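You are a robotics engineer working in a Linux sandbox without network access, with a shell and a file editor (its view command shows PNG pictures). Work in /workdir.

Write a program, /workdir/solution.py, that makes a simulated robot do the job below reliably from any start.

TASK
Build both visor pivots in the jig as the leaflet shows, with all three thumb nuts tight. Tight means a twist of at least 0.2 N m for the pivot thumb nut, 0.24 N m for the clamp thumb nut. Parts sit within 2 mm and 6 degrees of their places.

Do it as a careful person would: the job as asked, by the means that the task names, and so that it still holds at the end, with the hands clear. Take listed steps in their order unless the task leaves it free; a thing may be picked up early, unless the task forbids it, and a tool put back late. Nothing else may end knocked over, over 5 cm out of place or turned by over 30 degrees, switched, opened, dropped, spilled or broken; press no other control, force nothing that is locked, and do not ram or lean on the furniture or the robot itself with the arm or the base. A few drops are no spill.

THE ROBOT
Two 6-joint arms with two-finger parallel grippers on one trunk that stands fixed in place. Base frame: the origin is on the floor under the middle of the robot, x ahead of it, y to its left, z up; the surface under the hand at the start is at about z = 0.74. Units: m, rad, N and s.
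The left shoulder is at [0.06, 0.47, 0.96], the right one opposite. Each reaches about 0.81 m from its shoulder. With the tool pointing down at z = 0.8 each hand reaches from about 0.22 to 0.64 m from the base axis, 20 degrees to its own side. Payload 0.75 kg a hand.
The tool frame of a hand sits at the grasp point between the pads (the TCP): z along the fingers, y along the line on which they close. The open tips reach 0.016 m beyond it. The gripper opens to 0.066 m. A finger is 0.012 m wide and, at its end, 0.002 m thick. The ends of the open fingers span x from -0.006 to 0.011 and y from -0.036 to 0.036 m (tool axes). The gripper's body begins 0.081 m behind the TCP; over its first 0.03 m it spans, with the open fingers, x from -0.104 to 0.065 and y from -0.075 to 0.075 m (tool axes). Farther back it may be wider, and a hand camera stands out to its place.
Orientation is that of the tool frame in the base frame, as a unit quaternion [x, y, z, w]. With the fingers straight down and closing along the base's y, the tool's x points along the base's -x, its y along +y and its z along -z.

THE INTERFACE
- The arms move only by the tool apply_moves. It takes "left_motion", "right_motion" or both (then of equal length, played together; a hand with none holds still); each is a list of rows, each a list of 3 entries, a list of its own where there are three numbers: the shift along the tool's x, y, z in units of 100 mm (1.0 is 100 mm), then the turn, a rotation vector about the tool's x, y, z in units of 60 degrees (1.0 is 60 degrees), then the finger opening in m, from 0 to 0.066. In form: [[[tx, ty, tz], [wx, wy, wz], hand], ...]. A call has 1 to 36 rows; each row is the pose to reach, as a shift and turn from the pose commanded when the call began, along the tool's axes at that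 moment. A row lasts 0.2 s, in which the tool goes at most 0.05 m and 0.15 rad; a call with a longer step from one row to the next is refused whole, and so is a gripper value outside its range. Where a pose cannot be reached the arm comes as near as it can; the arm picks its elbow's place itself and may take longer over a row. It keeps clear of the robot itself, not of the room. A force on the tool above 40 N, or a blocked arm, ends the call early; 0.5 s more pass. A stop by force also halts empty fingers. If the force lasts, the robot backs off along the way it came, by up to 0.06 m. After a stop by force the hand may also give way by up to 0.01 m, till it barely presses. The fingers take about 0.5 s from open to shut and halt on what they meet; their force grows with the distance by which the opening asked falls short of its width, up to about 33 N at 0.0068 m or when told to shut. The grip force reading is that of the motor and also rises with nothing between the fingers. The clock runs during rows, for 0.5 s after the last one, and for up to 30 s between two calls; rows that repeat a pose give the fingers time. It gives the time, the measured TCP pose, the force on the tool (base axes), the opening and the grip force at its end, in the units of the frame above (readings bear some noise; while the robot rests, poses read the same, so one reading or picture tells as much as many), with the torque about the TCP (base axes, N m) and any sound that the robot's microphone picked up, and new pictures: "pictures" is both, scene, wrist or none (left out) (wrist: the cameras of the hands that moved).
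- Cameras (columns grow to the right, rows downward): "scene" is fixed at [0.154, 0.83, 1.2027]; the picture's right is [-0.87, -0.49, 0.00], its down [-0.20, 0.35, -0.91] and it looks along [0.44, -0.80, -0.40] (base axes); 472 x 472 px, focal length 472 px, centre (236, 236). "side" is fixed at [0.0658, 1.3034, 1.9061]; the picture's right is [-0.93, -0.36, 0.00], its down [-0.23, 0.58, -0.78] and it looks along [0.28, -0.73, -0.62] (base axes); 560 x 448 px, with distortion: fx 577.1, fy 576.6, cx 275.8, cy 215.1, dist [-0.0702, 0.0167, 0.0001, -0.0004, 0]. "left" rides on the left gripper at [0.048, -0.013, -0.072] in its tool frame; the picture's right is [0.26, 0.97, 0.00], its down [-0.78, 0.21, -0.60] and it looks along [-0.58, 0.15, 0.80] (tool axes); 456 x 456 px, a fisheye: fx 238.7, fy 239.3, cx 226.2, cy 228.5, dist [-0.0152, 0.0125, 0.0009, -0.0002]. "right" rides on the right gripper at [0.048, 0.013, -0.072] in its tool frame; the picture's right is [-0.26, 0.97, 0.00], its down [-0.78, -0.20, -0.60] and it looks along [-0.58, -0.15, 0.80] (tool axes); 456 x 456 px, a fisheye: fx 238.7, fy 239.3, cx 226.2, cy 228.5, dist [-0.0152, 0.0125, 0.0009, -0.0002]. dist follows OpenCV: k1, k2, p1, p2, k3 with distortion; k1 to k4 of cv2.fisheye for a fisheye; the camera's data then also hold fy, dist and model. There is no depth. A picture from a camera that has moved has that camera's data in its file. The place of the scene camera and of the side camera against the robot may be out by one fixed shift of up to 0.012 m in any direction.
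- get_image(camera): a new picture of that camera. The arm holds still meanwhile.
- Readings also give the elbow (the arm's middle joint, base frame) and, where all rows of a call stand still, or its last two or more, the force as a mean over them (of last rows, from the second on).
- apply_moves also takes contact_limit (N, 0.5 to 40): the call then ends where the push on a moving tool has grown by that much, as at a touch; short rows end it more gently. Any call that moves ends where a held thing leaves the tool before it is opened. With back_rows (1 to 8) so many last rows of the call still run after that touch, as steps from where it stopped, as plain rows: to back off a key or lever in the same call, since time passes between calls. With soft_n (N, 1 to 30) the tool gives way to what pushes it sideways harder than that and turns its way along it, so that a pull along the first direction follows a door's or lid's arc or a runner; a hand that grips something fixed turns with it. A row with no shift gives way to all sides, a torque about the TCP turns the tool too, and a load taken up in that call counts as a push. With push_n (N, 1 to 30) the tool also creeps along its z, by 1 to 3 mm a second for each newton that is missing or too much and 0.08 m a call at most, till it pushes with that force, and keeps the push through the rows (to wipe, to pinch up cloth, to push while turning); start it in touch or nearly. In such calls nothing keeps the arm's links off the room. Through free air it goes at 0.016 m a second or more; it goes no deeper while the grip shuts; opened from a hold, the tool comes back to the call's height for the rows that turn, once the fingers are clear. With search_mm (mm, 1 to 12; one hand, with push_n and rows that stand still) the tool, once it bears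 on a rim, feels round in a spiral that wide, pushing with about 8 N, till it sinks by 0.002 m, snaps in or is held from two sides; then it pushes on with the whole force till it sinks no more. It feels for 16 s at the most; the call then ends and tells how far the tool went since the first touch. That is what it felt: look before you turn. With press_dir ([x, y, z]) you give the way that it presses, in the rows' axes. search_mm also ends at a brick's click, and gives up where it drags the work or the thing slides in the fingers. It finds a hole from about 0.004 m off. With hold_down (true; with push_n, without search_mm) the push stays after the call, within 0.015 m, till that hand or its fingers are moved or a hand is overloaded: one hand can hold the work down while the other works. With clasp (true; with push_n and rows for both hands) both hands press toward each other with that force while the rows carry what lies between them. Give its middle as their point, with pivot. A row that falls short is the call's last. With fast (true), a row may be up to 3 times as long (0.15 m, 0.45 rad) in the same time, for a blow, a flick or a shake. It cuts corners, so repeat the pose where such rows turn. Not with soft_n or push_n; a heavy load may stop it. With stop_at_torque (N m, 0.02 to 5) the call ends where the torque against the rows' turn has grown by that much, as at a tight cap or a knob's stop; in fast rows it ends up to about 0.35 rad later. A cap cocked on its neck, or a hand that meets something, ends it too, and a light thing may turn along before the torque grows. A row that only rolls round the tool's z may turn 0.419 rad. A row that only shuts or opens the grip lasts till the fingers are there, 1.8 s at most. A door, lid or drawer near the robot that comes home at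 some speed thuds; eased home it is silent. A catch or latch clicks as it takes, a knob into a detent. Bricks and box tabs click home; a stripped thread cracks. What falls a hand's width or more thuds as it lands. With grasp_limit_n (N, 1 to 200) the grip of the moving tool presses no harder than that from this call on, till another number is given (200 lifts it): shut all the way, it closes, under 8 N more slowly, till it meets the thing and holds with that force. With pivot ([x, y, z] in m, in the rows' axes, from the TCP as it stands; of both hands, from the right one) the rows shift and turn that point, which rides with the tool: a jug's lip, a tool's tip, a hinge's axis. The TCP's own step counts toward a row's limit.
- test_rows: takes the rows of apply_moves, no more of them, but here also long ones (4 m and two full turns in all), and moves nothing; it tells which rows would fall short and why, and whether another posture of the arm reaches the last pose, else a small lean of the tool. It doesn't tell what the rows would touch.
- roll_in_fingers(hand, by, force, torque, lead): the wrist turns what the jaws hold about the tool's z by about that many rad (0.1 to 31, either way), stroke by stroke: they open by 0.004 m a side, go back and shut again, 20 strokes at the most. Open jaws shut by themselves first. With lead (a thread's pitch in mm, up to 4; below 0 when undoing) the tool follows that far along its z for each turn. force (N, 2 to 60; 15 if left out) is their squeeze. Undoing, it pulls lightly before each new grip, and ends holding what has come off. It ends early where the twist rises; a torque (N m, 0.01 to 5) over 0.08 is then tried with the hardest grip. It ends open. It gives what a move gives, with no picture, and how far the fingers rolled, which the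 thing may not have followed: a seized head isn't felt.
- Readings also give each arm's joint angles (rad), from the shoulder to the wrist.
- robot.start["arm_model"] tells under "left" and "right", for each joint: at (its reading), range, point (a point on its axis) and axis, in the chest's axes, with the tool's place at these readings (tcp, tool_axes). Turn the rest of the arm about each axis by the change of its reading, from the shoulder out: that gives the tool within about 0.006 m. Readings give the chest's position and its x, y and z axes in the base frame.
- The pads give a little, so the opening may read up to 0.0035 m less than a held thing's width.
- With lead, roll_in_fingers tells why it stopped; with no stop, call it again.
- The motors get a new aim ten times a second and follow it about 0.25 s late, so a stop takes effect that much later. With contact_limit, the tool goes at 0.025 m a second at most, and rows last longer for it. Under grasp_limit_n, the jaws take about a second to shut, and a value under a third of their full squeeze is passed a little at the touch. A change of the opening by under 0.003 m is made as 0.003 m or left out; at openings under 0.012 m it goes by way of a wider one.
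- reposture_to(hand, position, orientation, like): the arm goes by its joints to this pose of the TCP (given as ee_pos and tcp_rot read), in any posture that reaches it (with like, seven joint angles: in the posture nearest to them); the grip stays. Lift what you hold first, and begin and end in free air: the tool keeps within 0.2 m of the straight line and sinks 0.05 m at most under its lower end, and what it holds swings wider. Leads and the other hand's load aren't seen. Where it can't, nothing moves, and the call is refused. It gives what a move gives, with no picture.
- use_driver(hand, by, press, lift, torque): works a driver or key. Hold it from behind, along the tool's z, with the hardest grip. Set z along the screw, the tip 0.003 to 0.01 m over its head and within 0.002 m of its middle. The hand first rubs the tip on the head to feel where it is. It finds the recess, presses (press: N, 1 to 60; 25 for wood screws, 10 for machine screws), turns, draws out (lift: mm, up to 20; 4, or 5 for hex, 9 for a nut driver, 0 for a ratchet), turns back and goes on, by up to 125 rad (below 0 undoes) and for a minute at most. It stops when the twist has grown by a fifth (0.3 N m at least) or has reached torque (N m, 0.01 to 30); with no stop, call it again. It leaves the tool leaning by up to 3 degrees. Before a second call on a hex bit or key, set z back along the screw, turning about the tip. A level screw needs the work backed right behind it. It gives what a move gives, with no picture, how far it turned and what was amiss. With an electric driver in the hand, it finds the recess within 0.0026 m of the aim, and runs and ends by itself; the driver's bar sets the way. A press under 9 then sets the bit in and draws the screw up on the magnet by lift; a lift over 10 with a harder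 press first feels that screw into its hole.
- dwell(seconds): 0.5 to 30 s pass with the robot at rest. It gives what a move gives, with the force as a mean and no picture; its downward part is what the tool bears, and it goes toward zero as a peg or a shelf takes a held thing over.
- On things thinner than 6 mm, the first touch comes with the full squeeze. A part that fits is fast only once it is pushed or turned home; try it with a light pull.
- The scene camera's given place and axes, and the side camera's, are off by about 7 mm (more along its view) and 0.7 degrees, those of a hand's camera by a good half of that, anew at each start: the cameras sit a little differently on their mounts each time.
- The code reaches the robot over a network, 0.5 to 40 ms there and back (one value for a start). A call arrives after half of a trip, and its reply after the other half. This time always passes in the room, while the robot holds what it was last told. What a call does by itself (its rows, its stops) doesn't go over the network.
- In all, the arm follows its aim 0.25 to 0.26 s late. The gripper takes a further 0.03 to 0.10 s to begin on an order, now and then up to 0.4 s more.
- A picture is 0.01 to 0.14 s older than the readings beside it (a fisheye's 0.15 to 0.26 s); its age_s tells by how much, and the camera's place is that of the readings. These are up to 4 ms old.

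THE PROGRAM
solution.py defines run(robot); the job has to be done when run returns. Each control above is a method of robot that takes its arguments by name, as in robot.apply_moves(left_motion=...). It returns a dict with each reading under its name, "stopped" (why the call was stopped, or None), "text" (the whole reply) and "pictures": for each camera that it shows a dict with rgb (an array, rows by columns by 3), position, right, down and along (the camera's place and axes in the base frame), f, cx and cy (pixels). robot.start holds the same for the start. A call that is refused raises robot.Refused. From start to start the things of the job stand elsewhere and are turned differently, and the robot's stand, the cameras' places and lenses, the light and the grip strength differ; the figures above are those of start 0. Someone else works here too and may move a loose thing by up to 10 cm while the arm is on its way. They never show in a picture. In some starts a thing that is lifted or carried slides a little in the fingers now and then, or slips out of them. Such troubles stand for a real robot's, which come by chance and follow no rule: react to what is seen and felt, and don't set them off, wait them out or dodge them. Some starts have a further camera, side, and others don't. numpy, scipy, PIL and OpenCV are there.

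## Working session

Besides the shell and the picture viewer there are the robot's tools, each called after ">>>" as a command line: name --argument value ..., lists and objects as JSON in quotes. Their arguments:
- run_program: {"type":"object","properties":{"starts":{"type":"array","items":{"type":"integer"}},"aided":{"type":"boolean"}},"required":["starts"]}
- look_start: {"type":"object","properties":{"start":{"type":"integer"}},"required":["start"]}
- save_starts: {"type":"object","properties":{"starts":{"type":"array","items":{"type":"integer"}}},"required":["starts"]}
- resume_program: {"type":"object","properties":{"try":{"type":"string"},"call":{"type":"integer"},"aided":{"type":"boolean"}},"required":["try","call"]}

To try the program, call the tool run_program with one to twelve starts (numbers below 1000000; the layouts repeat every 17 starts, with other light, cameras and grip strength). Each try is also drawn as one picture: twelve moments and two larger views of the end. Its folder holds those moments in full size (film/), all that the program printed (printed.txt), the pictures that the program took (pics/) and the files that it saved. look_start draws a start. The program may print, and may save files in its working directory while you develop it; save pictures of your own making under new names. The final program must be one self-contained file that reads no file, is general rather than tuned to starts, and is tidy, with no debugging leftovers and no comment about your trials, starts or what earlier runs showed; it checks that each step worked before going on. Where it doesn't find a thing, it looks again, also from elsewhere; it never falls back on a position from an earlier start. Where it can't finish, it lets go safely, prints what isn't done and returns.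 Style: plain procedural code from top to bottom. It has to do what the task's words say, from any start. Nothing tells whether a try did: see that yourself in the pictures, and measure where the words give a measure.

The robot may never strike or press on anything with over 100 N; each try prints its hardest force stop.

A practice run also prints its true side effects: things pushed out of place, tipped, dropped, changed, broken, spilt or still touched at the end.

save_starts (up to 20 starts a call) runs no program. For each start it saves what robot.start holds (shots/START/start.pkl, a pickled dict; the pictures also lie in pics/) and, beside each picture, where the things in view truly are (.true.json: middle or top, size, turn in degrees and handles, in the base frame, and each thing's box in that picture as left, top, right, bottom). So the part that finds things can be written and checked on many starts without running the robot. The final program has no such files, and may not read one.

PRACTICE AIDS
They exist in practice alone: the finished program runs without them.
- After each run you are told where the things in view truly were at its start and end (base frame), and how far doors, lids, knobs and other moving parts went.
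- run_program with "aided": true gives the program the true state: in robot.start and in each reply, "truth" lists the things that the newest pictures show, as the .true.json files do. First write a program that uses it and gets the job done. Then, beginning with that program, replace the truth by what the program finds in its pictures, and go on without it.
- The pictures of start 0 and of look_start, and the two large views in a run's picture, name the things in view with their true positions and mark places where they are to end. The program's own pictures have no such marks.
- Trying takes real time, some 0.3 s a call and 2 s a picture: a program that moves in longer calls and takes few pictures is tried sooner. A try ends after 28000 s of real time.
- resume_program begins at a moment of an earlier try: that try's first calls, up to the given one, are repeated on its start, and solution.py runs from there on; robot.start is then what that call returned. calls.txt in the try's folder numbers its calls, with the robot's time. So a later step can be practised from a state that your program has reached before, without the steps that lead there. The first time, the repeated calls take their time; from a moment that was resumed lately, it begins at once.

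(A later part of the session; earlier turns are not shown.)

```bash
cd /workdir && cat src/a_head.py src/b_arm.py
```

```text
"""Builds two visor pivots in their jig. Lengths are in mm, angles in rad, poses are 4 x 4 matrices."""
from itertools import product

import cv2
import numpy as np
from scipy.spatial import ConvexHull
from scipy.spatial.transform import Rotation

HANDS = ('left', 'right')
TABLE = 740.0
state = {}
arms = {}


# ---------------------------------------------------------------- poses

def shift(x=0.0, y=0.0, z=0.0):
    T = np.eye(4)
    T[:3, 3] = x, y, z
    return T


def turn(x=0.0, y=0.0, z=0.0):
    T = np.eye(4)
    T[:3, :3] = cv2.Rodrigues(np.array([x, y, z], float))[0]
    return T


def step(d):
    """The pose made of the shift d[:3] and the rotation vector d[3:]."""
    return shift(*d[:3]) @ turn(*d[3:])


def unstep(T):
    return np.r_[T[:3, 3], Rotation.from_matrix(T[:3, :3]).as_rotvec()]


def inv(T):
    U = np.eye(4)
    U[:3, :3] = T[:3, :3].T
    U[:3, 3] = -T[:3, :3].T @ T[:3, 3]
    return U


def apply(T, points):
    return np.asarray(points, float) @ T[:3, :3].T + T[:3, 3]


def norm(v):
    return np.linalg.norm(v, axis=-1)


def unit(v):
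    return v / np.maximum(norm(v), 1e-9)[..., None]


def wrap(angle):
    return (angle + np.pi) % (2 * np.pi) - np.pi


def yaw_of(T):
    return np.arctan2(T[1, 0] - T[0, 1], T[0, 0] + T[1, 1])


def tilt_of(T):
    return np.arccos(np.clip(T[2, 2], -1, 1))


def flat(x, y, z, yaw=0.0):
    return shift(x, y, z) @ turn(z=yaw)


DOWN = turn(y=np.pi)


# ---------------------------------------------------------------- arms

JOINTS = [0, 1, 3, 4, 5, 6]
WRIST = 199.7          # from the wrist's centre to the TCP
REACH = 594.0          # from the shoulder to the wrist's centre
TIP = 15.8             # from the TCP to the fingertips
WRIST_STIFFNESS = 12.5   # N m for each rad that the last joint trails its command
OPEN = 66.0
CLEAR = 865.0          # height of the TCP on the way from place to place
LOWEST = np.array([-1.9, -1.2, 0.5, -1.3, 0.2, -2.98])
HIGHEST = np.array([1.9, 1.2, 2.9, 1.3, 2.15, 2.98])


def set_up_arm(hand, start):
    model = start['arm_model'][hand]
    chest = np.array(start['chest position'])
    home = shift(*1000 * (model['tcp'] + chest))
    home[:3, :3] = Rotation.from_matrix(np.array(model['tool_axes']).T).as_matrix()
    points = 1000 * (np.array(model['point']) + chest)[JOINTS]
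    arms[hand] = dict(
        home=home, at=np.array(model['at'])[JOINTS], points=points, shoulder=points[1],
        axes=unit(np.array(model['axis'])[JOINTS]),
        sense=np.sign(model['axis'][0][2]),    # of the first and last joints: the arms are mirror images
        mount=inv(read_pose(hand, start)) @ picture_pose(start['pictures'][hand]),
        errors=np.zeros(12),       # of the six joints' readings, and of the camera's mount
        lag=np.array([[-2.5, 6, -0.5, -2, -4, -3], [2.8, 43, 11, 2, 4, 3]]) / 1000,
        landing=np.array([2, 6, 6, -1, 1, 2]) / 1000, landings=1,
        command=None, opening=OPEN, holds=None)


def forward(hand, q, jacobian=False):
    arm = arms[hand]
    T, axes, points = np.eye(4), [], []
    for axis, point, angle in zip(arm['axes'], arm['points'], q - arm['at']):
        axes.append(T[:3, :3] @ axis)
        points.append(apply(T, point))
        joint = turn(*axis * angle)
        joint[:3, 3] = point - joint[:3, :3] @ point
        T = T @ joint
    T = T @ arm['home']
    if jacobian:
        return T, np.r_[np.cross(axes, T[:3, 3] - points).T, np.transpose(axes)]
    return T


def pose_gap(goal, T):
    return np.r_[goal[:3, 3] - T[:3, 3], cv2.Rodrigues(goal[:3, :3] @ T[:3, :3].T)[0].ravel()]


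def inverse(hand, goal, q):
    scale = np.array([1, 1, 1, 300, 300, 300])
    for _ in range(25):
        T, J = forward(hand, q, True)
        J = J * scale[:, None]
        d = np.linalg.solve(J.T @ J + 5 * np.eye(6), J.T @ (pose_gap(goal, T) * scale))
        q = q + d / max(1, abs(d).max() / 0.4)
        if abs(d).max() < 1e-5:
            break
    return q


def stretch(hand, T):
    return norm(apply(T, [0, 0, -WRIST]) - arms[hand]['shoulder'])


def posture(hand, goal):
    """The true joint angles for a pose of the tool, or None if it is out of reach."""
    if stretch(hand, goal) > REACH:
        return None
    out = apply(goal, [0, 0, -WRIST]) - arms[hand]['shoulder']
    swing = np.arctan2(out[1], out[0])
    swing, roll = arms[hand]['sense'] * np.array([swing, wrap(swing - yaw_of(goal @ DOWN))])
    q = inverse(hand, goal, np.array([swing, 0.5, 1.4, 0, 1.25, roll]))
    q[5] = wrap(q[5])
    read = q - arms[hand]['errors'][:6]
    if (read < LOWEST).any() or (read > HIGHEST).any() or norm(pose_gap(goal, forward(hand, q))) > 0.2:
        return None
    return q


def read_pose(hand, reply):
    T = shift(*1000 * np.array(reply[hand + '_ee_pos']))
    T[:3, :3] = Rotation.from_quat(reply[hand + '_tcp_rot']).as_matrix()
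    return T


def read_joints(hand):
    """The joint angles that agree best with both the angles and the pose as they read."""
    q = np.array(state['reply'][hand + '_joint angles'])[JOINTS]
    T, J = forward(hand, q, True)
    scale = np.array([1, 1, 1, 200, 200, 200]) / 200
    J = J * scale[:, None]
    gap = pose_gap(read_pose(hand, state['reply']), T) * scale
    return q + np.linalg.solve(J.T @ J + np.eye(6), J.T @ gap)


def tool(hand):
    """Where the tool truly is."""
    return forward(hand, read_joints(hand) + arms[hand]['errors'][:6])


def gap_of(hand):
    return 1000 * state['reply'][hand + '_opening']


def call(control, **arguments):
    state['reply'] = getattr(state['robot'], control)(**arguments)
    return state['reply']


def send(hand, rows, **options):
    """Plays rows, each a step from the pose now commanded, with the opening that the hand has been given."""
    arm = arms[hand]
    motion = [[[float(v) for v in d[:3] / 100], [float(v) for v in d[3:] * 3 / np.pi], float(arm['opening']) / 1000]
              for d in rows]
    reply = call('apply_moves', **{hand + '_motion': motion}, **options)
    if reply['stopped'] or 'short by' in reply['text']:
        arm['command'] = None
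    if arm['holds'] and ('left the tool' in reply['text'] or gap_of(hand) < arm['holds']['gap'] - 5):
        raise Trouble('the %s slipped out of the fingers' % release(hand, known=False)['kind'])
    return reply


def release(hand, known=True):
    """Books what the hand held as a loose part again."""
    hold, arms[hand]['holds'] = arms[hand]['holds'], None
    state['loose'].append(dict(kind=hold['kind'], pose=tool(hand) @ hold['pose'], flat=known))
    return state['loose'][-1]


def regain_command(hand):
    """After a call that ends where it finds it, tells the arm anew to be where it is."""
    q = read_joints(hand)
    q[1] -= 0.012
    q = np.clip(q, LOWEST - 0.05, HIGHEST + 0.05)
    T = forward(hand, q)
    call('reposture_to', hand=hand, position=(T[:3, 3] / 1000).tolist(),
         orientation=Rotation.from_matrix(T[:3, :3]).as_quat().tolist(), like=np.insert(q, 2, 0).tolist())
    arms[hand]['command'] = q


def play(hand, commands, **options):
    """Plays a row for each of these joint commands. Tells whether all were played."""
    arm = arms[hand]
    while commands:
        batch, commands = commands[:20], commands[20:]
        origin = inv(forward(hand, arm['command']))
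        arm['command'] = batch[-1]
        send(hand, [unstep(origin @ forward(hand, q)) for q in batch], **({} if commands else options))
        if arm['command'] is None:
            return False
    return True


def lags(hand, q):
    """How far friction and weight hold the joints off their commands as they rise (first row) and as they fall."""
    reach = norm((apply(forward(hand, q), [0, 0, -WRIST]) - arms[hand]['shoulder'])[:2])
    return arms[hand]['lag'] + np.outer([30e-6, 68e-6], np.eye(6)[1]) * (reach - 500)


def bear(hand, goals, load, **options):
    """Leads the tool through nearby poses while it presses straight down as if it were to sink by load more.
    With no load (None) the joints are left in the middle of their friction."""
    arm, commands = arms[hand], []
    if arm['command'] is None:
        regain_command(hand)
    q = read_joints(hand) + arm['errors'][:6]
    lag = lags(hand, q).mean(0)
    if load is not None:
        give = forward(hand, q, True)[1][2] * [0, 1, 1, 0, 0, 0]
        lag = np.r_[lag[0], lags(hand, q)[0, 1], lag[2:]] + load * give / (give @ give)
    for goal in goals:
        q = inverse(hand, goal, q)
        commands.append(q - arm['errors'][:6] - lag)
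    return play(hand, commands, **options)


def peck(hand, goal, depth, vigour, **options):
    """Lifts the tool, shakes the joints loose and lets it down by the shoulder alone, through a nearby goal and
    by depth further. This way it lands within half a millimetre."""
    arm, shoulder = arms[hand], np.eye(6)[1]
    if arm['command'] is None:
        regain_command(hand)
    q = inverse(hand, goal, read_joints(hand) + arm['errors'][:6])
    q = q - arm['errors'][:6] - arm['landing'] - shoulder * depth / forward(hand, q, True)[1][2, 1]
    up, swing = -0.06 * shoulder, vigour * np.array([12, 0, -20, 20, 20, 20]) / 1000
    rows = [q + up + swing * k for k in (1, 1, 0.5, 0.2, 0, 0)] + [q + up / 3, q, q]
    if play(hand, [(arm['command'] + rows[0]) / 2] + rows, **options) and vigour == 1:
        arm['landings'] += 1
        arm['landing'] += (read_joints(hand) - q - arm['landing']) * (1 - shoulder) / min(arm['landings'], 4)


def roll(hand, angle, wait=0, **options):
    """Turns the last joint so that the tool rolls to this angle from the middle of its range."""
    arm = arms[hand]
    if arm['command'] is None:
        regain_command(hand)
    by = angle - arm['sense'] * arm['command'][5]
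    arm['command'] = np.r_[arm['command'][:5], arm['sense'] * angle]
    shares = np.linspace(0, 1, int(abs(by) / 0.41) + 2)[1:]
    return send(hand, [np.eye(6)[5] * by * k for k in np.r_[[0] * wait, shares, [1] * wait]], **options)


def follow(hand, path, rest=0, **options):
    """Leads the joints through the readings in path, each commanded ahead by what its friction holds back."""
    arm = arms[hand]
    if arm['command'] is None:
        regain_command(hand)
    last, command, run, commands = read_joints(hand), arm['command'], np.zeros(6), []
    lag = lags(hand, last)
    stuck = np.array([np.minimum(lag[0], last - command), np.maximum(lag[1], last - command)])
    before = last, command, arm['lag'].copy()  #D
    for q in path:
        moves = abs(q - last) > 0.0012
        run = np.where(moves, q - last + run * (run * (q - last) > 0), run)
        lag = lags(hand, q)
        aim = np.where(moves, q - np.where(run > 0, *np.where(abs(run) < 0.03, stuck, lag)), command)
        d = unstep(inv(forward(hand, command)) @ forward(hand, aim))
        count = int(max(norm(d[:3]) / 46, norm(d[3:]) / 0.142)) + 1
        commands += [command + (aim - command) * k / count for k in range(1, count + 1)]
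        last, command = np.where(moves, q, last), aim
    if not play(hand, commands + [command] * rest, **options):
        return False
    seen = read_joints(hand) - command
    MOVES.append((hand, before, np.array(path[-3:]), len(path), run, command, read_joints(hand)))  #D
    for side, sign in enumerate((1, -1)):
        change = np.clip(seen - lag[side], -0.012, 0.012) * [0.2, 0.35, 0.15, 0.15, 0.1, 0.2]
        arm['lag'][side] += change * (run * sign > 0.02)
    return True


def move(hand, *goals, pace=42.0, rest=0, **options):
    """Takes the tool along straight lines through true poses."""
    offsets = arms[hand]['errors'][:6]
    q0, path = read_joints(hand) + offsets, []
    for goal in goals:
        q1 = posture(hand, goal)
        if q1 is None:
            raise Trouble('the %s hand cannot reach %s' % (hand, goal[:3, 3].round()))
        start = forward(hand, q0)
        count = int(max(norm(goal[:3, 3] - start[:3, 3]) / pace, norm(unstep(inv(start) @ goal)[3:]) / 0.13)) + 1
        for k in np.arange(1, count + 1) / count:
            q = q0 + (q1 - q0) * k
            T = forward(hand, q)
            T[:3, 3] = start[:3, 3] + (goal[:3, 3] - start[:3, 3]) * k
            path.append((inverse(hand, T, q) if stretch(hand, T) < REACH + 3 else q) - offsets)
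        q0 = q1
    return follow(hand, path, rest, **options)


def within_reach(hand, T, limit=REACH - 8):
    """T, leant outward about its TCP as far as the arm's length asks."""
    out = unit((T[:3, 3] - arms[hand]['shoulder']) * [1, 1, 0])
    for lean in np.arange(0, 1.0, 0.02):
        leant = shift(*T[:3, 3]) @ turn(out[1] * lean, -out[0] * lean) @ shift(*-T[:3, 3]) @ T
        if stretch(hand, leant) < limit:
            break
    return leant


def raised(hand, T, height):
    """The pose straight above T at this height, drawn in toward the shoulder if the arm is too short for it."""
    T = shift(z=max(0.0, height - T[2, 3])) @ T
    inward = unit((arms[hand]['shoulder'] - T[:3, 3]) * [1, 1, 0])
    while stretch(hand, T) > REACH - 1:
        T = shift(*inward) @ T
    return T


def travel(hand, goal, **options):
    """Goes to a pose over the top of everything on the table."""
    for _ in range(2):
        here = tool(hand)
        way = [raised(hand, T, CLEAR) for T in (here, goal) if T[2, 3] < CLEAR - 12]
        if norm(here[:2, 3] - goal[:2, 3]) < 25 and min(here[2, 3], goal[2, 3]) > CLEAR - 45:
            way = []
        if move(hand, *[T for T in way if posture(hand, T) is not None], goal, **options):
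            return
    raise Trouble('the %s arm is stopped on its way' % hand)


def draw_back(hand, distance=34.0, **options):
    """Draws the hand straight back along its fingers."""
    here = tool(hand)
    q = read_joints(hand) + arms[hand]['errors'][:6]
    path = [inverse(hand, here @ shift(z=-d), q) - arms[hand]['errors'][:6] for d in np.r_[2, 6, 11, 20, distance]]
    follow(hand, path, **options)


def set_fingers(hand, opening, rest=1, **options):
    arms[hand]['opening'] = opening
    send(hand, [np.zeros(6)] * (1 + rest), **options)


def park(hand):
    side = np.sign(arms[hand]['shoulder'][1])
    goal = flat(330, 420 * side, 900) @ DOWN
    if norm(tool(hand)[:3, 3] - goal[:3, 3]) > 30:
        travel(hand, goal)


class Trouble(Exception):
    """A step cannot be done."""
```

```bash
cd /workdir && cat src/c_cam.py
```

```text
# ---------------------------------------------------------------- shapes

def circle(x, y, radius, count=20):
    angles = (np.arange(count) + 0.5) * 2 * np.pi / count
    return np.c_[np.cos(angles), np.sin(angles)] * radius / np.cos(np.pi / count) + [x, y]


def box(x0, x1, y0, y1):
    return np.array([[x1, y1], [x0, y1], [x0, y0], [x1, y0]], float)


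def rounded(corners, radius):
    corners, points = np.array(corners, float), []
    for before, corner, after in zip(np.roll(corners, 1, 0), corners, np.roll(corners, -1, 0)):
        a, b = unit(corner - before), unit(after - corner)
        bend = np.arccos(a @ b)
        centre = corner - a * radius * np.tan(bend / 2) + radius * np.array([-a[1], a[0]])
        angles = np.arctan2(-a[0], a[1]) + bend * np.linspace(0, 1, 5)
        points += list(centre + radius * np.c_[np.cos(angles), np.sin(angles)])
    return np.array(points)


def solid(corners):
    """A convex body as its planes: rows (n, d) with n.p + d <= 0 inside."""
    return np.unique(ConvexHull(corners).equations.round(5), axis=0)


def depth_in(planes, points):
    """How far points lie inside a convex body (below zero: outside)."""
    return -(points @ planes[:, :3].T + planes[:, 3]).max(-1)


def blocked(planes, points, eye):
    """Which of the sight lines from points to the eye pass through a convex body."""
    room = -(points @ planes[:, :3].T + planes[:, 3] + 0.15)
    rate = (eye - points) @ planes[:, :3].T
    t = room / np.where(abs(rate) < 1e-9, 1e-9, rate)
    return np.where(rate < 0, t, 0).max(1).clip(0) < np.where(rate >= 0, t, 1).min(1).clip(None, 1)


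def prism(outline, bottom, top, weights=(1, 1, 0.5), tint=(0, 0, 0)):
    """An upright convex body, the weights of its top, upright and bottom edges, and the colour that sets it off."""
    return outline, bottom, top, weights, tint


def shape(prisms, holes=(), spacing=1.5, **facts):
    """A thing made of prisms, with holes (x, y, radius) through the first.

    Each point on its edges is a row: place, tangent, the normals of its two faces, weight, whether it shows only
    on the outline, and tint."""
    corners = [np.r_[np.c_[o, np.full(len(o), z0)], np.c_[o, np.full(len(o), z1)]] for o, z0, z1, _, _ in prisms]
    solids, up, rows = [solid(c) for c in corners], np.array([0, 0, 1.0]), []
    for outline, z0, z1, weights, tint in prisms:
        ring = np.c_[outline, np.zeros(len(outline))]
        sides = np.roll(ring, -1, 0) - ring
        outward = np.cross(unit(sides), up)
        for j, (corner, side) in enumerate(zip(ring, sides)):
            count = max(1, round(norm(side) / spacing))
            for k in (np.arange(count) + 0.5) / count:
                rows.append(np.r_[corner + side * k + up * z1, unit(side), outward[j], up, weights[0], 0, tint])
                rows.append(np.r_[corner + side * k + up * z0, unit(side), outward[j], -up, weights[2], 0, tint])
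            for z in np.arange(z0 + 1, z1, spacing):
                rows.append(np.r_[corner + up * z, up, outward[j], outward[j - 1], weights[1],
                                  outward[j] @ outward[j - 1] > 0.75, tint])
    rows = np.array([row for row in rows if row[12] > 0])
    for planes in solids:
        for sign in (0.3, -0.3):
            rows = rows[depth_in(planes, rows[:, :3] + sign * unit(rows[:, 6:9] - rows[:, 9:12])) < 0.15]
    for x, y, radius in holes:
        for rim in circle(0, 0, 1, 14):
            rim = unit(np.r_[rim, 0])
            for z, face in ((prisms[0][2], up), (prisms[0][1], -up)):
                rows = np.r_[rows, [np.r_[[x, y, z] + rim * radius, np.cross(rim, up), face, face, 1.5, np.zeros(4)]]]
    corners = np.concatenate(corners)
    return dict(facts, solids=solids, edges=rows, corners=corners, hull=solid(corners), height=prisms[0][2],
                middle=(corners.min(0) + corners.max(0)) / 2 * [1, 1, 0] + up * prisms[0][2] / 2,
                size=norm(np.ptp(corners[:, :2], axis=0)) / 2 / (1.414 if facts.get('round') else 1))


def joined(things):
    """One rigid shape made of several (kind, pose, weight)."""
    edges, solids = [], []
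    for kind, T, weight in things:
        rows = SHAPES[kind]['edges'].copy()
        rows[:, 12] *= weight
        rows[:, :12] = (rows[:, :12].reshape(-1, 3) @ T[:3, :3].T).reshape(-1, 12)
        rows[:, :3] += T[:3, 3]
        edges.append(rows)
        solids += [planes @ inv(T) for planes in SHAPES[kind]['solids']]
    return dict(edges=np.concatenate(edges), solids=solids)


def post(x, y, radius, bottom, top, weights=(1, 1, 0.5), tint=(0, 0, 0)):
    return prism(circle(x, y, radius, 12), bottom, top, weights, tint)


LIGHT, DARK, BRASS = (1, 1, 1), (-1, -1, -1), (1, 0.5, -1.5)
RED, ORANGE, YELLOW, TEAL, BLUE = (2, -1, -1), (2, 0, -2), (1, 1, -2), (-2, 1, 1), (-2, 0, 2)
DECK = 19.0            # height of the jig's top
DOWELS = (37, -21, 2.8), (98, 2, 2.3)
PINS = (30, -16, 2.95), (50, -16, 1.9), (32, 2, 1.9), (47, 16, 2.4)
BODY = rounded([(60, 25), (-24, 28), (-24, -28), (60, -25)], 8)
SHAPES = dict(
    jig=shape([prism(box(-130, 130, -49.7, 49.7), 3, DECK, (1, 1, 0.3)), post(0, 0, 3.8, DECK, 42.6, (0.7, 0.7, 0.3))]
              + [post(x * side, y * side, radius, DECK, DECK + 6, (0.6, 0.6, 0.3), BRASS)
                 for x, y, radius in DOWELS for side in (1, -1)], spacing=3),
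    plate=shape([prism(BODY, 0, 7.5, (1, 1, 1), DARK), prism(rounded(box(-44, -18, -10, 10), 3), 0, 7.5, tint=DARK),
                 post(0, 0, 6, 7.5, 16.6, (1, 0, 0), LIGHT), post(0, 0, 3, 16.6, 36.3, (0.7, 0.6, 0), LIGHT),
                 post(-17, 21, 3.4, 7.5, 17.3, (0.2, 0.2, 0), DARK), post(56, 0, 3.4, 7.5, 17.3, (0.1, 0.2, 0), DARK),
                 post(56, 0, 2, 17.3, 23.3, (0.6, 0.2, 0), LIGHT), prism(box(23, 34.5, 23.5, 25.6), 7.5, 11.5, (0, 0, 0))]
                + [post(x, y, radius, 7.5, 15.1, (1, 0, 0), LIGHT) for x, y, radius in PINS], spacing=2),
    clamp=shape([prism(circle(0, 0, 15.4, 48), 0, 16, tint=YELLOW)], [(0, 0, 4.5)], round=True),
    pawl=shape([prism(np.array([(6.7, 5.9), (-20.4, 5.9), (-33.3, 2), (-33.3, -2), (-20.4, -5.9), (6.7, -5.9)]), 0, 9,
                      tint=ORANGE)], [(0, 0, 2.86)], spacing=1.2),
    buffer=shape([prism(circle(0, 0, 6.25, 28), 0, 8.5, tint=BLUE)], [(0, 0, 2.4)], round=True),
    catch=shape([prism(box(-8, 48, -6, 6), 0, 9, tint=RED), prism(box(36, 48, -6, 6), 9, 15.5, tint=RED)],
                [(0, 0, 3.2), (20, 0, 2.3)]),
    wheel=shape([prism(circle(0, 0, 17.8, 54), 0, 8.7)], [(0, 0, 6.35)], round=True),
    cover=shape([prism(BODY, 0, 7.5, tint=TEAL)], [(0, 0, 3.5), (56, 0, 2.35)], spacing=2),
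    nut=shape([prism(circle(0, 0, 12.2, 44), 0, 11)], [(0, 0, 3.4)], round=True),
    board=shape([prism(box(-125, 125, -120, 120), 0, 8)], spacing=5))

# One finger, on the side of +y with its pad at y = 0: the blade and its root.
FINGER = [np.array([(x, y, z) for z, xs, ys in levels for x in xs for y in ys]) for levels in (
    [(TIP, (-0.7, 9), (0, 2.5)), (-38, (-20, 20), (5, 26))],
    [(-36, (-19, 20), (4, 28)), (-50, (-24, 29), (5, 42)), (-75, (-45, 20), (5, 60))])]


def fingertips():
    """The edges of the wide open fingers that stand out against the table."""
    rows, toward = [], np.array([0.5, 0, -0.87])
    for side in (1, -1):
        for a, b, out, count in (((9, 2.5, TIP), (14.3, 13.2, -10), (0.2, 0.2, 0.1), 20),
                                 ((9, 0, TIP), (-0.7, 0, TIP), (0, -0.2, 0), 12),
                                 ((-0.7, 0, TIP), (-9.8, 2.5, -10), (0, -0.2, 0), 20)):
            a, b = (np.add(end, [0, OPEN / 2, 0]) * [1, side, 1] for end in (a, b))
            out = np.multiply(out, [1, side, 1])
            rows += [np.r_[a + (b - a) * k, unit(b - a), out + toward, out - toward, 1, 0, DARK]
                     for k in np.linspace(0.15, 0.9, count)]
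    return dict(edges=np.array(rows), solids=[])


SHAPES['fingers'] = fingertips()


# ---------------------------------------------------------------- cameras

def picture_pose(picture):
    T = shift(*1000 * np.array(picture['position']))
    T[:3, :3] = Rotation.from_matrix(np.transpose([picture['right'], picture['down'], picture['along']])).as_matrix()
    return T


def take_view(hand):
    """The picture of this hand in the last reply, with all that is needed to place it."""
    if state['reply']['stopped'] or hand not in (state['reply'].get('pictures') or ()):
        set_fingers(hand, arms[hand]['opening'], pictures='wrist')
    picture = state['reply']['pictures'][hand]
    lens = picture['f'], picture.get('fy', picture['f']), picture['cx'], picture['cy'], np.array(picture['dist'])
    return dict(hand=hand, rgb=np.array(picture['rgb']), lens=lens, q=read_joints(hand), gap=gap_of(hand))


def look_from(hand, goal):
    travel(hand, goal, rest=1, pictures='wrist')
    return take_view(hand)


def mount(hand, errors=None):
    errors = arms[hand]['errors'] if errors is None else errors
    return shift(*errors[6:9]) @ arms[hand]['mount'] @ turn(*errors[9:])


def view_tool(view):
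    """Where the tool was. A view without joint angles is taken in the tool's own frame."""
    return np.eye(4) if view['q'] is None else forward(view['hand'], view['q'] + arms[view['hand']]['errors'][:6])


def camera(view):
    return view_tool(view) @ mount(view['hand'])


def project(view, points):
    """Pixels of points that are given in the camera's frame."""
    fx, fy, cx, cy, k = view['lens']
    r = np.maximum(np.hypot(points[..., 0], points[..., 1]), 1e-9)
    angle = np.arctan2(r, points[..., 2])
    scale = angle * np.polyval([k[3], k[2], k[1], k[0], 1], np.minimum(angle, 1.4) ** 2) / r
    return np.stack([fx * points[..., 0] * scale + cx, fy * points[..., 1] * scale + cy], -1)


def rays(view, pixels):
    """Directions, in the camera's frame, in which pixels look."""
    fx, fy, cx, cy, k = view['lens']
    xy = (np.asarray(pixels, float) - [cx, cy]) / [fx, fy]
    bent = angle = np.maximum(norm(xy), 1e-9)
    for _ in range(4):
        angle = bent / np.polyval([k[3], k[2], k[1], k[0], 1], angle ** 2)
    return np.concatenate([xy * (np.sin(angle) / bent)[..., None], np.cos(angle)[..., None]], -1)


def on_level(view, pixels, z):
    """Where pixels see the level z."""
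    C = camera(view)
    directions = rays(view, pixels) @ C[:3, :3].T
    return C[:3, 3] + directions * ((z - C[2, 3]) / np.minimum(directions[..., 2:], -0.02))


def prepare(view):
    """Adds to a view which of its pixels see past the hand, and the strength and direction of its edges."""
    if 'free' in view:
        return view
    rows, columns = view['rgb'].shape[:2]
    pixels = np.stack(np.meshgrid(np.arange(0.5, columns, 2), np.arange(0.5, rows, 2)), -1)
    M = mount(view['hand'])
    far = apply(M, 200 * rays(view, pixels.reshape(-1, 2)))
    hidden = (far[:, 2] < M[2, 3] + 35) | (norm(pixels - view['lens'][2:4]).ravel() > 250)
    for side in (1, -1):
        for piece in FINGER:
            hidden |= blocked(solid((piece + [0, view['gap'] / 2, 0]) * [1, side, 1]), far, M[:3, 3])
    hidden = np.pad(hidden.reshape(pixels.shape[:2])[1:-1, 1:-1], 1, constant_values=True).astype(np.uint8)
    hidden = cv2.resize(hidden, (columns, rows), interpolation=cv2.INTER_NEAREST)
    view['free'] = cv2.dilate(hidden, cv2.getStructuringElement(cv2.MORPH_ELLIPSE, (7, 7))) == 0
    view['sharp'] = cv2.GaussianBlur(view['rgb'].astype(np.float32), (0, 0), 0.6)
    view['grain'] = edge_grain(view['sharp']) * view['free'][..., None]
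    return view


def edge_grain(image):
    """For each pixel, (cos, sin) of twice the direction across its edge, as long as the edge is clear (0 to 1)."""
    image = cv2.GaussianBlur(image, (0, 0), 0.7)
    level = cv2.GaussianBlur(image.mean(2), (0, 0), 3)[..., None] + 25
    gx, gy = (cv2.Sobel(image, -1, *d) / 8 / level for d in ((1, 0), (0, 1)))
    grain = np.dstack([(gx * gx - gy * gy).sum(2), (2 * gx * gy).sum(2)])
    return grain / (norm(grain)[..., None] + 0.04 ** 2)


def sample(image, pixels, how=cv2.INTER_LINEAR):
    pixels = pixels.astype(np.float32)
    return cv2.remap(image, pixels[..., 0], pixels[..., 1], how)


def is_free(view, pixels):
    rows, columns = view['free'].shape
    return view['free'][pixels[..., 1].clip(0, rows - 1).astype(int), pixels[..., 0].clip(0, columns - 1).astype(int)]


# ---------------------------------------------------------------- fitting shapes to pictures

def visible_edges(kind, T, view, others=(), C=None):
    """The rows of a shape's edges that a view shows, each tint turned into the fall in colour across its edge:
    from the thing to what lies behind it, or from a top to the darker wall under it."""
    C = camera(view) if C is None else C
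    eye, rows = apply(inv(T), C[:3, 3]), SHAPES[kind]['edges']
    first, second = (((eye - rows[:, :3]) * rows[:, k:k + 3]).sum(1) > 0 for k in (6, 9))
    one, two = ((np.cross(rows[:, 3:6], rows[:, :3] - eye) * rows[:, k:k + 3]).sum(1, keepdims=True) for k in (6, 9))
    fall = np.where((first != second)[:, None], np.sign(one + two) * rows[:, 14:],
                    np.sign(one - two) * (rows[:, 11:12] > 0.9))
    rows = np.c_[rows[:, :14], fall][np.where(rows[:, 13] > 0, first != second, first | second)]
    for other, U in [(kind, T)] * (len(SHAPES[kind]['solids']) > 1) + list(others):
        points, eye = apply(inv(U) @ T, rows[:, :3]), apply(inv(U), C[:3, 3])
        rows = rows[~np.any([blocked(planes, points, eye) for planes in SHAPES[other]['solids']], 0)]
    return rows


def in_picture(rows, view, U):
    """Pixels of edge points and the directions across their edges; U is the shape's pose to the camera."""
    pixels = project(view, apply(U, rows[:, :3]))
    along = unit(project(view, apply(U, rows[:, :3] + 0.1 * rows[:, 3:6])) - pixels)
    return pixels, np.c_[along[:, 1], -along[:, 0]]


def slide(kind, poses, view, radius, others=(), blur=1.0, level=True):
    """Slides each pose over the picture to where its edges match best: at its own height if level, else by turning
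    it about the camera. Gives (score, pose), the best first."""
    grain = cv2.GaussianBlur(prepare(view)['grain'], (0, 0), blur)
    line = np.arange(-radius, radius + 0.1, max(1.0, blur))
    offsets = np.stack(np.meshgrid(line, line), -1).reshape(-1, 2)
    C, found = camera(view), []
    for T in poses:
        rows = visible_edges(kind, T, view, others, C)
        if len(rows) < 8:
            continue
        pixels, n = in_picture(rows, view, inv(C) @ T)
        wanted = np.c_[n[:, 0] ** 2 - n[:, 1] ** 2, 2 * n[:, 0] * n[:, 1]] * rows[:, 12:13]
        scores = np.einsum('pok,pk->o', sample(grain, pixels[:, None] + offsets), wanted) / rows[:, 12].sum()
        middle = np.median(pixels, 0).clip(0, view['free'].shape[::-1])
        a, b = rays(view, [middle, middle + offsets[scores.argmax()]])
        if level:
            a, b = np.array([a, b]) @ C[:3, :3].T
            drop = apply(T, rows[:, :3])[:, 2].mean() - C[2, 3]
            found.append((scores.max(), shift(*(b / b[2] - a / a[2]) * drop) @ T))
        else:
            found.append((scores.max(), C @ turn(*np.cross(a, b)) @ inv(C) @ T))
    return sorted(found, key=lambda pair: -pair[0])


def find_edges(rows, view, U, reach):
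    """For each edge point: its direction across, the pixel of the edge found within reach, and how clear that is."""
    pixels, n = in_picture(rows, view, U)
    line = np.arange(-reach - 1, reach + 1.01, 0.25)
    across = pixels[:, None] + line[:, None] * n[:, None]
    colours = sum(sample(view['sharp'], across + k * n[:, None, ::-1] * [1, -1], cv2.INTER_CUBIC) for k in (-0.6, 0.6))
    rise = (colours[:, 4:] - colours[:, :-4]) / (colours.mean((1, 2), keepdims=True) + 50)
    strength = norm(rise) * np.where((rise * rows[:, None, 14:]).sum(2) > 0, 0.35, 1)
    line, middle = line[3:-3], strength[:, 1:-1]
    merit = np.sqrt(middle) * (middle >= strength[:, 2:]) * (middle >= strength[:, :-2])
    merit = merit * np.exp(-0.5 * (line / reach) ** 2)
    best, each = merit.argmax(1), np.arange(len(rows))
    a, b, c = (strength[each, best + k] for k in range(3))
    found = pixels + n * (line[best] + 0.25 * (0.5 * (a - c) / np.minimum(a - 2 * b + c, -1e-9)).clip(-1, 1))[:, None]
    free = is_free(view, pixels)
    return n, found, (merit.max(1) > 0) * free * b * b / (b * b + 0.045 ** 2), free


def fit(kind, T, views, spread, others=(), prior=None, reaches=(3, 2, 2, 1.5)):
    """Fits a shape's pose to the edges in views. spread: how far the pose may lie from prior, along its own axes.
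    Each view after the first may be shifted a little against it.

    Gives the pose, a score from 0 to 1, the share of its edges in sight, and the information on the pose."""
    prior = T if prior is None else prior
    cameras = [camera(prepare(view)) for view in views]
    shifts = np.zeros((len(views), 3))
    firmness = np.diag(1 / np.square(np.r_[spread, [0.001] * 3, [0.8] * (3 * len(views) - 3)]))
    for reach in reaches:
        matches = []
        for k, (view, C) in enumerate(zip(views, cameras)):
            rows = visible_edges(kind, T, view, others, C)
            if len(rows):
                matches.append((k, view, rows) + find_edges(rows, view, inv(C) @ T @ shift(*shifts[k]), reach))
        for _ in range(3):
            information, pull, sums = 0 * firmness, np.zeros(len(firmness)), np.full(3, 1e-6)
            for k, view, rows, n, found, clear, free in matches:
                U = inv(cameras[k]) @ T @ shift(*shifts[k])
                pixels = project(view, apply(U, rows[:, :3]))
                miss = ((found - pixels) * n).sum(1)
                G = 100 * ((project(view, apply(U, rows[:, :3] + 0.01 * np.eye(3)[:, None])) - pixels) * n).sum(2).T
                J = np.c_[G, np.cross(rows[:, :3], G), np.kron(np.eye(len(views))[k], G)]
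                weight = rows[:, 12] * clear / (1 + (miss / (0.35 * reach)) ** 2) ** 2
                information += J.T @ (J * weight[:, None])
                pull += J.T @ (weight * miss)
                sums += rows[:, 12] @ np.c_[clear * np.exp(-miss ** 2), free, np.ones(len(rows))]
            d = np.linalg.solve(information + firmness, pull - firmness @ np.r_[unstep(inv(prior) @ T), shifts.ravel()])
            T, shifts = T @ step(d[:6]), shifts + d[6:].reshape(-1, 3)
    return dict(pose=T, score=sums[0] / max(sums[1], 15), seen=sums[1] / sums[2], information=information[:6, :6])
```

```bash
cd /workdir && cat src/d_find.py src/e_part.py
```

```text
# ---------------------------------------------------------------- the table from above

BOARDS_APART = 610.0
HUES = dict(catch=31, pawl=63, clamp=85, cover=-147, buffer=-117)      # degrees, as colours_of measures them


def grid_of(cell):
    """The places of the cells of a map of the table: rows along x, columns along y."""
    return np.stack(np.meshgrid(np.arange(150, 740, cell), np.arange(-650, 750, cell), indexing='ij'), -1)


def from_above(views, points, feature):
    """The mean over all views of a feature of the table as it looks from above, the steepest views counting most."""
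    total, weight = 0, 0.02
    for view in views:
        C = camera(prepare(view))
        white = np.percentile([other['rgb'][100:300:4, 130:330:4] for other in views if other['hand'] == view['hand']],
                              60, axis=(0, 1, 2))
        pixels = project(view, apply(inv(C), points))
        steep = (((C[2, 3] - points[..., 2]) / norm(points - C[:3, 3]) - 0.45) / 0.45).clip(0, 1)
        seen = (cv2.erode(is_free(view, pixels).astype(np.uint8), np.ones((7, 7))) * steep ** 3)[..., None]
        total = total + feature(sample(view['sharp'], pixels) * np.float32(150 / white)) * seen.astype(np.float32)
        weight = weight + seen
    return (total / weight).astype(np.float32)


def colours_of(image):
    """Lightness, redness and yellowness against the table."""
    red, green, blue = np.moveaxis(np.log((image + 6) / 156), -1, 0)
    return (red + green + blue) / 3, red - green, (red + green - 2 * blue) * 0.578


def outline_match(kind, grain, cell, yaw=0.0):
    """How well the edges of a shape's top match a grain image from above, for each place of its origin."""
    rows = SHAPES[kind]['edges']
    rows = rows[(rows[:, 11] > 0.5) & (abs(rows[:, 2] - SHAPES[kind]['height']) < 0.1)]
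    places, along = (apply(turn(z=yaw), rows[:, k:k + 3]) for k in (0, 3))
    half = int(abs(places[:, :2]).max() / cell) + 2
    kernel = np.zeros((2 * half + 1, 2 * half + 1, 2), np.float32)
    wanted = np.c_[along[:, 0] ** 2 - along[:, 1] ** 2, -2 * along[:, 0] * along[:, 1]]
    np.add.at(kernel, tuple(np.round(places[:, :2] / cell + half).astype(int).T), wanted * rows[:, 12:13])
    return sum(cv2.filter2D(grain[..., k], -1, kernel[..., k], borderType=cv2.BORDER_CONSTANT)
               for k in (0, 1)) / rows[:, 12].sum()


def area_match(kind, image, cell, yaw, rim):
    """By how much an image from above is higher inside a shape than on a rim round it, for each place of its middle."""
    half = int((SHAPES[kind]['size'] + rim) / cell) + 2
    corners = apply(turn(z=yaw), SHAPES[kind]['corners'] - SHAPES[kind]['middle'])[:, 1::-1] / cell + half
    inside = np.zeros((2 * half + 1,) * 2, np.uint8)
    cv2.fillConvexPoly(inside, cv2.convexHull(np.round(corners * 16).astype(np.int32)), 1, shift=4)
    around = cv2.dilate(inside, np.ones((3, 3)), iterations=round(rim / cell)) - inside
    return cv2.filter2D(image, -1, inside / inside.sum() - around / around.sum(), borderType=cv2.BORDER_CONSTANT)


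def fixture_map(views):
    """The table from above: the grain of its edges, and how yellow its pale surfaces are."""
    def feature(image):
        _, red, yellow = colours_of(image)
        return np.dstack([edge_grain(image), (yellow / 0.08).clip(-1, 1) * (np.hypot(red, yellow) < 0.3)])

    points = np.insert(grid_of(2.5), 2, TABLE + 10, axis=-1)
    return cv2.GaussianBlur(from_above(views, points, feature), (0, 0), 1.5)


def best_place(kind, image, yaws, yellower, middle, leeway):
    """The pose, within leeway of middle, in which a board or the jig best matches a fixture map."""
    points = grid_of(2.5)
    scores = np.array([outline_match(kind, image, 2.5, yaw) + yellower * area_match(kind, image[..., 2], 2.5, yaw, 25)
                       for yaw in yaws])
    k, i, j = np.unravel_index(np.where((abs(points - middle) < leeway).all(-1), scores, -9).argmax(), scores.shape)
    return flat(*points[i, j], TABLE, yaws[k])


def find_fixtures(views):
    """Rough poses of the jig and of the two boards to either side of it: the left board and the jig are bluer than
    the table, the right board is yellower. Also finds the table's front edge."""
    image, slants = fixture_map(views), np.radians(np.arange(-24, 25, 3))
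    left = best_place('board', image, slants, -1, (450, 360), (120, 200))
    right = best_place('board', image, slants, 1, left[:2, 3] - (0, BOARDS_APART), 80)
    middle = (left + right)[:2, 3] / 2
    xs, ys = grid_of(2.5)[:, 0, 0], grid_of(2.5)[0, :, 1]
    across = np.percentile(-image[:, abs(ys - middle[1]) < 300, 0], 40, axis=1)
    state['front'] = xs[np.where(abs(middle[0] - xs - 197) < 42, across, -9).argmax()]
    jig = best_place('jig', image, np.radians(np.arange(0, 180, 3)), -0.7, middle, (190, 170))
    return dict(left=left, right=right, jig=jig)


def find_parts(views):
    """Rough poses of all parts that are still to be fitted: by their colours, and wheels and pivot nuts by their
    rims and dark holes or, where they lean, by edges that run all ways."""
    def feature(image):
        light, red, yellow = colours_of(image)
        vivid, grain = np.hypot(red, yellow), cv2.blur(edge_grain(image), (2, 2))
        maps = [(vivid > 0.45) * (abs(wrap(np.arctan2(yellow, red) - np.radians(hue))) < 0.2) for hue in HUES.values()]
        maps.append(((-light - 0.35) / 0.3).clip(0, 1) * (vivid < 0.35))
        grey = cv2.blur(np.float32((vivid < 0.3) & (light > -1)), (15, 15)) ** 2
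        all_ways = (cv2.blur(norm(grain), (21, 21)) - norm(cv2.blur(grain, (21, 21)))) * ~on_jig
        radius = norm(np.mgrid[-14:15, -14:15].T) * cell
        for kind, hole, share in (('wheel', 6.35, 0), ('nut', 3.4, 0.6)):
            inside, disc = radius < hole - 0.5, (radius > hole + 1.5) & (radius < SHAPES[kind]['size'] - 2)
            darker = (cv2.filter2D(light, -1, disc / disc.sum() - inside / inside.sum()) / 0.6).clip(0, 1)
            match = outline_match(kind, grain, cell) + 0.6 * darker
            maps.append((cv2.dilate(match, np.ones((5, 5))) + share * all_ways) * grey)
        return np.dstack(maps).astype(np.float32)

    cell, things, parts = 1.25, state['things'], []
    x, y = np.moveaxis(grid_of(cell), -1, 0)
    on_jig = (abs(apply(inv(things['jig']), np.dstack([x, y, x * 0]))[..., :2]) < (135, 55)).all(-1)
    points = np.dstack([x, y, TABLE + 12 + 20 * on_jig])
    zone = (abs(x - state['front'] - 195) < 187) & (y < things['left'][1, 3] + 150) & (y > things['right'][1, 3] - 260)
    maps = cv2.GaussianBlur(from_above(views, points, feature), (0, 0), 1) * zone[..., None]
    for kind, image in zip(list(HUES) + ['plate', 'wheel', 'nut'], np.moveaxis(maps, -1, 0)):
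        yaws = [0] if SHAPES[kind].get('round') else np.radians(np.arange(0, 360 if kind == 'plate' else 180, 12))
        grey = kind in ('wheel', 'nut')
        scores = np.array([image if grey else area_match(kind, image, cell, yaw, 8) for yaw in yaws])
        known = [(other, things['jig'] @ T) for other, T in state['built']] + [(p['kind'], p['pose']) for p in parts]
        for other, T in known:
            if other == kind or grey and other in ('wheel', 'clamp'):
                scores *= norm((points - apply(T, SHAPES[other]['middle']))[..., :2]) > SHAPES[other]['size'] / 2 + 12
        for part in state['mistaken']:
            scores *= 1 - 0.4 * (part['kind'] == kind) * (norm((points - middle_of(part))[..., :2]) < 20)
        for _ in range(sum(job[0] == kind for job in STEPS[len(state['built']):])):
            k, i, j = np.unravel_index(scores.argmax(), scores.shape)
            note('found', kind, points[i, j], round(float(scores.max()), 2))  #D
            if scores[k, i, j] > 0.1:
                pose = flat(*points[i, j] - [0, 0, 8], yaws[k]) @ shift(*-SHAPES[kind]['middle'][:2])
                parts.append(dict(kind=kind, pose=pose, flat=False))
            scores *= norm(points - points[i, j]) > min(2 * SHAPES[kind]['size'], 50)
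        note('  next', kind, round(float(scores.max()), 2))  #D
    return parts


# ---------------------------------------------------------------- calibration

def find_mount(hand, views):
    """Sets the camera's place on the hand by the fingertips, which stand still in all its views."""
    mean = np.mean([view['rgb'] for view in views], 0).astype(np.float32)
    view = dict(views[0], q=None, sharp=mean, grain=edge_grain(mean), free=np.ones(mean.shape[:2], bool))
    line = range(-16, 17, 4)
    starts = slide('fingers', [shift(x, y, z) for x in line for y in line for z in line], view, 6, blur=2, level=False)[:12]
    result = max((fit('fingers', start, [view], [8, 8, 8, 0.004, 0.004, 0.004], prior=np.eye(4), reaches=(5, 3, 2, 2))
                  for _, start in starts), key=lambda r: r['score'])
    note('mount', hand, unstep(result['pose']) * [1, 1, 1, 1e3, 1e3, 1e3], round(result['score'], 2))  #D
    if result['score'] < 0.6:
        raise Trouble('the %s camera does not show the fingertips' % hand)
    arms[hand]['mount'] = inv(result['pose']) @ arms[hand]['mount']


def sighting(name, view, result):
    """A fitted pose as a measurement between camera and thing, weighted with the arm's own scatter."""
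    U = inv(result['pose']) @ camera(view)
    carry = np.block([[U[:3, :3], np.cross(U[:3, 3], U[:3, :3].T).T], [np.zeros((3, 3)), U[:3, :3]]])
    scatter = carry @ np.diag([0.35] * 3 + [0.0015] * 3) ** 2 @ carry.T
    firmness = result['information'] @ np.linalg.inv(np.eye(6) + scatter @ result['information'])
    values, vectors = np.linalg.eigh((firmness + firmness.T) / 2)
    return dict(name=name, hand=view['hand'], q=view['q'], U=U, weight=(vectors * np.sqrt(values.clip(0))).T)


def adjust(sightings, things):
    """Finds the errors of both arms, and the poses of things that lie flat, that explain all sightings."""
    names = list(things)
    usual = np.tile([0.04] * 6 + [0.5] * 3 + [0.005] * 3, 2)

    def placed(x):
        return {name: things[name] @ flat(d[0], d[1], 0, d[2]) for name, d in zip(names, x[24:].reshape(-1, 3))}

    def misses(x, poses, s):
        errors = x[12 * HANDS.index(s['hand']):][:12]
        C = forward(s['hand'], s['q'] + errors[:6]) @ mount(s['hand'], errors)
        return s['weight'] @ pose_gap(s['U'] @ inv(C) @ poses[s['name']], np.eye(4))

    x = np.r_[arms['left']['errors'], arms['right']['errors'], np.zeros(3 * len(names))]
    scale = np.r_[usual, [50, 50, 0.2] * len(names)]
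    for tolerance in (30, 8, 4, 3):
        trials = [x + 1e-4 * d for d in np.diag(scale)]
        poses, moved = placed(x), [placed(t) for t in trials]
        H, g = np.eye(len(x)), x / scale
        for s in sightings:
            used = np.r_[12 * HANDS.index(s['hand']) + np.arange(12), 24 + 3 * names.index(s['name']) + np.arange(3)]
            r = misses(x, poses, s)
            J = np.transpose([misses(trials[k], moved[k], s) - r for k in used]) / 1e-4
            s['miss'] = norm(r)
            trust = 1 / (1 + (s['miss'] / tolerance) ** 2)
            H[np.ix_(used, used)] += trust * J.T @ J
            g[used] += trust * J.T @ r
        x = x - scale * np.linalg.solve(H, g)
    arms['left']['errors'], arms['right']['errors'] = x[:12], x[12:24]
    things.update(placed(x))


def sight(name, kind, T, view, radius):
    """Looks for a large thing in one view, up to radius pixels from where it is expected."""
    rows = visible_edges(kind, T, prepare(view))
    if is_free(view, in_picture(rows, view, inv(camera(view)) @ T)[0]).mean() < 0.45 \
            or norm(camera(view)[:3, 3] - T[:3, 3]) > 340:
        return []
    starts = [T]
    if radius:
        starts = [T @ turn(z=a) for a in np.array([-1, 0, 1]) * radius / 600]
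        T = slide(kind, starts, view, radius, blur=1 + radius / 18, level=False)[0][1]
        starts = [T @ shift(x, 0, z) for x in (-radius / 3, 0, radius / 3) for z in (-radius / 4, 0, radius / 4)]
        starts = [pose for _, pose in slide(kind, starts, view, 6, blur=2, level=False)[:4]]
    results = [fit(kind, start, [view], [12, 12, 12, 0.05, 0.05, 0.05], reaches=(5, 3, 2, 1.5)[0 if radius else 1:])
               for start in starts]
    result = max(results, key=lambda r: r['score'])
    return [dict(sighting(name, view, result), score=result['score'])] if result['score'] > 0.3 else []


def calibrate(views, things):
    """Learns the arms' and cameras' errors from views of the jig and the boards, and corrects their poses."""
    for radius in (36, 10, 0):
        sightings = [s for view in views for name, T in things.items()
                     for s in sight(name, 'jig' if name == 'jig' else 'board', T, view, radius)]
        adjust(sightings, things)
    note('calibration', len(sightings), np.array([s['miss'] for s in sightings]))  #D
    for hand in HANDS:  #D
        note(hand, arms[hand]['errors'] * np.repeat([1e3, 1e3, 1, 1e3], 3))  #D
    return sightings


# ---------------------------------------------------------------- loose parts

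def middle_of(part):
    return apply(part['pose'], SHAPES[part['kind']]['middle'])


def lowest(kind, T):
    return apply(T, SHAPES[kind]['corners'])[:, 2].min()


def is_over(name, point, margin=0.0):
    reach = SHAPES['jig' if name == 'jig' else 'board']['corners'].max(0)[:2] + margin
    return (abs(apply(inv(state['things'][name]), point)[:2]) < reach).all()


def levels_at(point):
    """The heights at which a part may lie there."""
    if is_over('jig', point, 5):
        return TABLE + DECK + np.array([0, 9, 19, -DECK][:4 if len(state['built']) else 1])
    return [TABLE + 8 * any(is_over(hand, point) for hand in HANDS)]


def viewpoint(hand, point, distance, bearing, slant):
    """A pose from which the camera sees a point past the fingertips, looking by slant toward the bearing."""
    out = point - arms[hand]['shoulder']
    for lean in np.arange(0, 1.1, 0.06):
        for spin in (np.pi / 2, -np.pi / 2, np.pi) if point[0] > state['front'] + 270 else (0, np.pi / 2):
            T = shift(*point) @ turn(z=np.arctan2(out[1], out[0])) @ turn(y=-lean) \
                @ turn(slant * np.sin(bearing), -slant * np.cos(bearing)) @ turn(z=spin) @ DOWN \
                @ turn(y=0.2) @ shift(-36, 0, -distance)
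            if stretch(hand, T) < REACH - 6 and T[2, 3] > TABLE + 68 and posture(hand, T) is not None:
                return T
    raise Trouble('the %s hand cannot look at %s' % (hand, point.round()))


def attitudes(kind, any_way):
    """The ways in which a part may be turned: flat, or else also leaning on an edge, on its side or upside down."""
    yaws = [0] if SHAPES[kind].get('round') else np.radians(np.arange(0, 360, 10))
    if not any_way:
        return [turn(z=yaw) for yaw in yaws]
    if SHAPES[kind].get('round'):
        leans = [turn(z=a) @ turn(x=b) for a in np.radians(np.arange(0, 360, 30)) for b in (0.25, 0.5, 0.75)]
        return leans + [turn(z=a) @ turn(x=np.pi / 2) for a in np.radians(np.arange(0, 180, 15))]
    leans = [turn(y=0.3), turn(y=-0.3)]
    if SHAPES[kind]['size'] < 35:
        leans += [turn(x=a) for a in (0.6, -0.6, np.pi / 2)] + [turn(y=0.6), turn(y=-0.6)]
    else:
        leans += [turn(x=0.35), turn(x=-0.35)]
    if kind == 'catch':
        leans += [turn(x=-np.pi / 2), turn(x=np.pi) @ turn(y=-0.18)]
    return [turn(z=yaw) @ lean for yaw in yaws for lean in leans]


def guesses(kind, point, level, turns, views, radius):
    """The few poses near a point that match two views best."""
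    middle, found = SHAPES[kind]['middle'], []
    eyes = [camera(view)[:3, 3] for view in views]
    starts = [shift(*point[:2], level - lowest(kind, R @ shift(*-middle))) @ R @ shift(*-middle) for R in turns]
    for first, T in slide(kind, starts, views[0], radius, blur=1 + radius / 25)[:10]:
        for size in (1, 0.5) if SHAPES[kind]['size'] > 25 else ():
            nudges = np.r_[np.zeros((1, 3)), np.eye(3), -np.eye(3)] * [0.16, 0.12, 0.06] * size
            first, T = slide(kind, [T @ shift(*middle) @ turn(*d) @ shift(*-middle) for d in nudges], views[0], 4,
                             blur=1 + size)[0]
        second, U = slide(kind, [T], views[1], 18, blur=1.5)[0]
        a, b = (unit(apply(pose, middle) - eye) for pose, eye in zip((T, U), eyes))
        along = np.linalg.lstsq(np.transpose([a, -b]), eyes[1] - eyes[0], rcond=None)[0]
        miss = norm(eyes[0] + a * along[0] - eyes[1] - b * along[1])
        found.append((first + second / (1 + (miss / 4) ** 2),
                      shift(*eyes[0] + a * along[0] - apply(T, middle)) @ T))
    return [T for _, T in sorted(found, key=lambda pair: -pair[0])[:5]]


def measure(kind, point, views, radius):
    """The pose of a part near a point, and whether it lies flat."""
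    spread = [6, 6, 6, 0.3, 0.3, 0.001 if SHAPES[kind].get('round') else 0.3]
    results = []
    for any_way in (False, True):
        results += [fit(kind, T, views, spread, reaches=(4, 3, 2, 2, 1.5)) for level in levels_at(point)
                    for T in guesses(kind, point, level, attitudes(kind, any_way), views, radius)]
        best = max(results, key=lambda r: r['score'])
        best['flat'] = tilt_of(best['pose']) < 0.04 + 1 / SHAPES[kind]['size']
        if best['flat'] and best['score'] > 0.68:
            break
    T, middle = best['pose'], SHAPES[kind]['middle']
    best['raw'] = T  #D
    if best['flat']:
        T = flat(*apply(T, middle), yaw_of(T)) @ shift(*-middle)
    low = lowest(kind, T)
    if low < TABLE + 14 or not is_over('jig', apply(T, middle), SHAPES[kind]['size']):
        T = shift(z=TABLE + 8 * (low > TABLE + 4.5) - low) @ T
    return dict(best, pose=T)


def examine(part):
    """Takes a close look at a loose part from two sides, and from two more if that doesn't show it."""
    point = middle_of(part)
    hand = min(HANDS, key=lambda h: norm(point - arms[h]['shoulder']))
    use(hand)
    arms[hand]['opening'] = OPEN
    for bearings in ((1.3, -1.3), (-2.3, 0.7)):
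        views = [look_from(hand, viewpoint(hand, point, 70, bearing, 0.3)) for bearing in bearings]
        result = measure(part['kind'], point, views, 30)
        for view in views:  #D
            keep('examine', view, kind=part['kind'], pose=result['pose'], point=point)  #D
        note('examine', part['kind'], show(result['pose']), show(result['raw'])[[2, 4]], result['flat'], round(result['score'], 2))  #D
        if result['score'] > 0.45:
            return part.update(pose=result['pose'], flat=result['flat'])
    state['mistaken'].append(part)
    raise Trouble('the %s is not where it seemed to be' % part['kind'])
```

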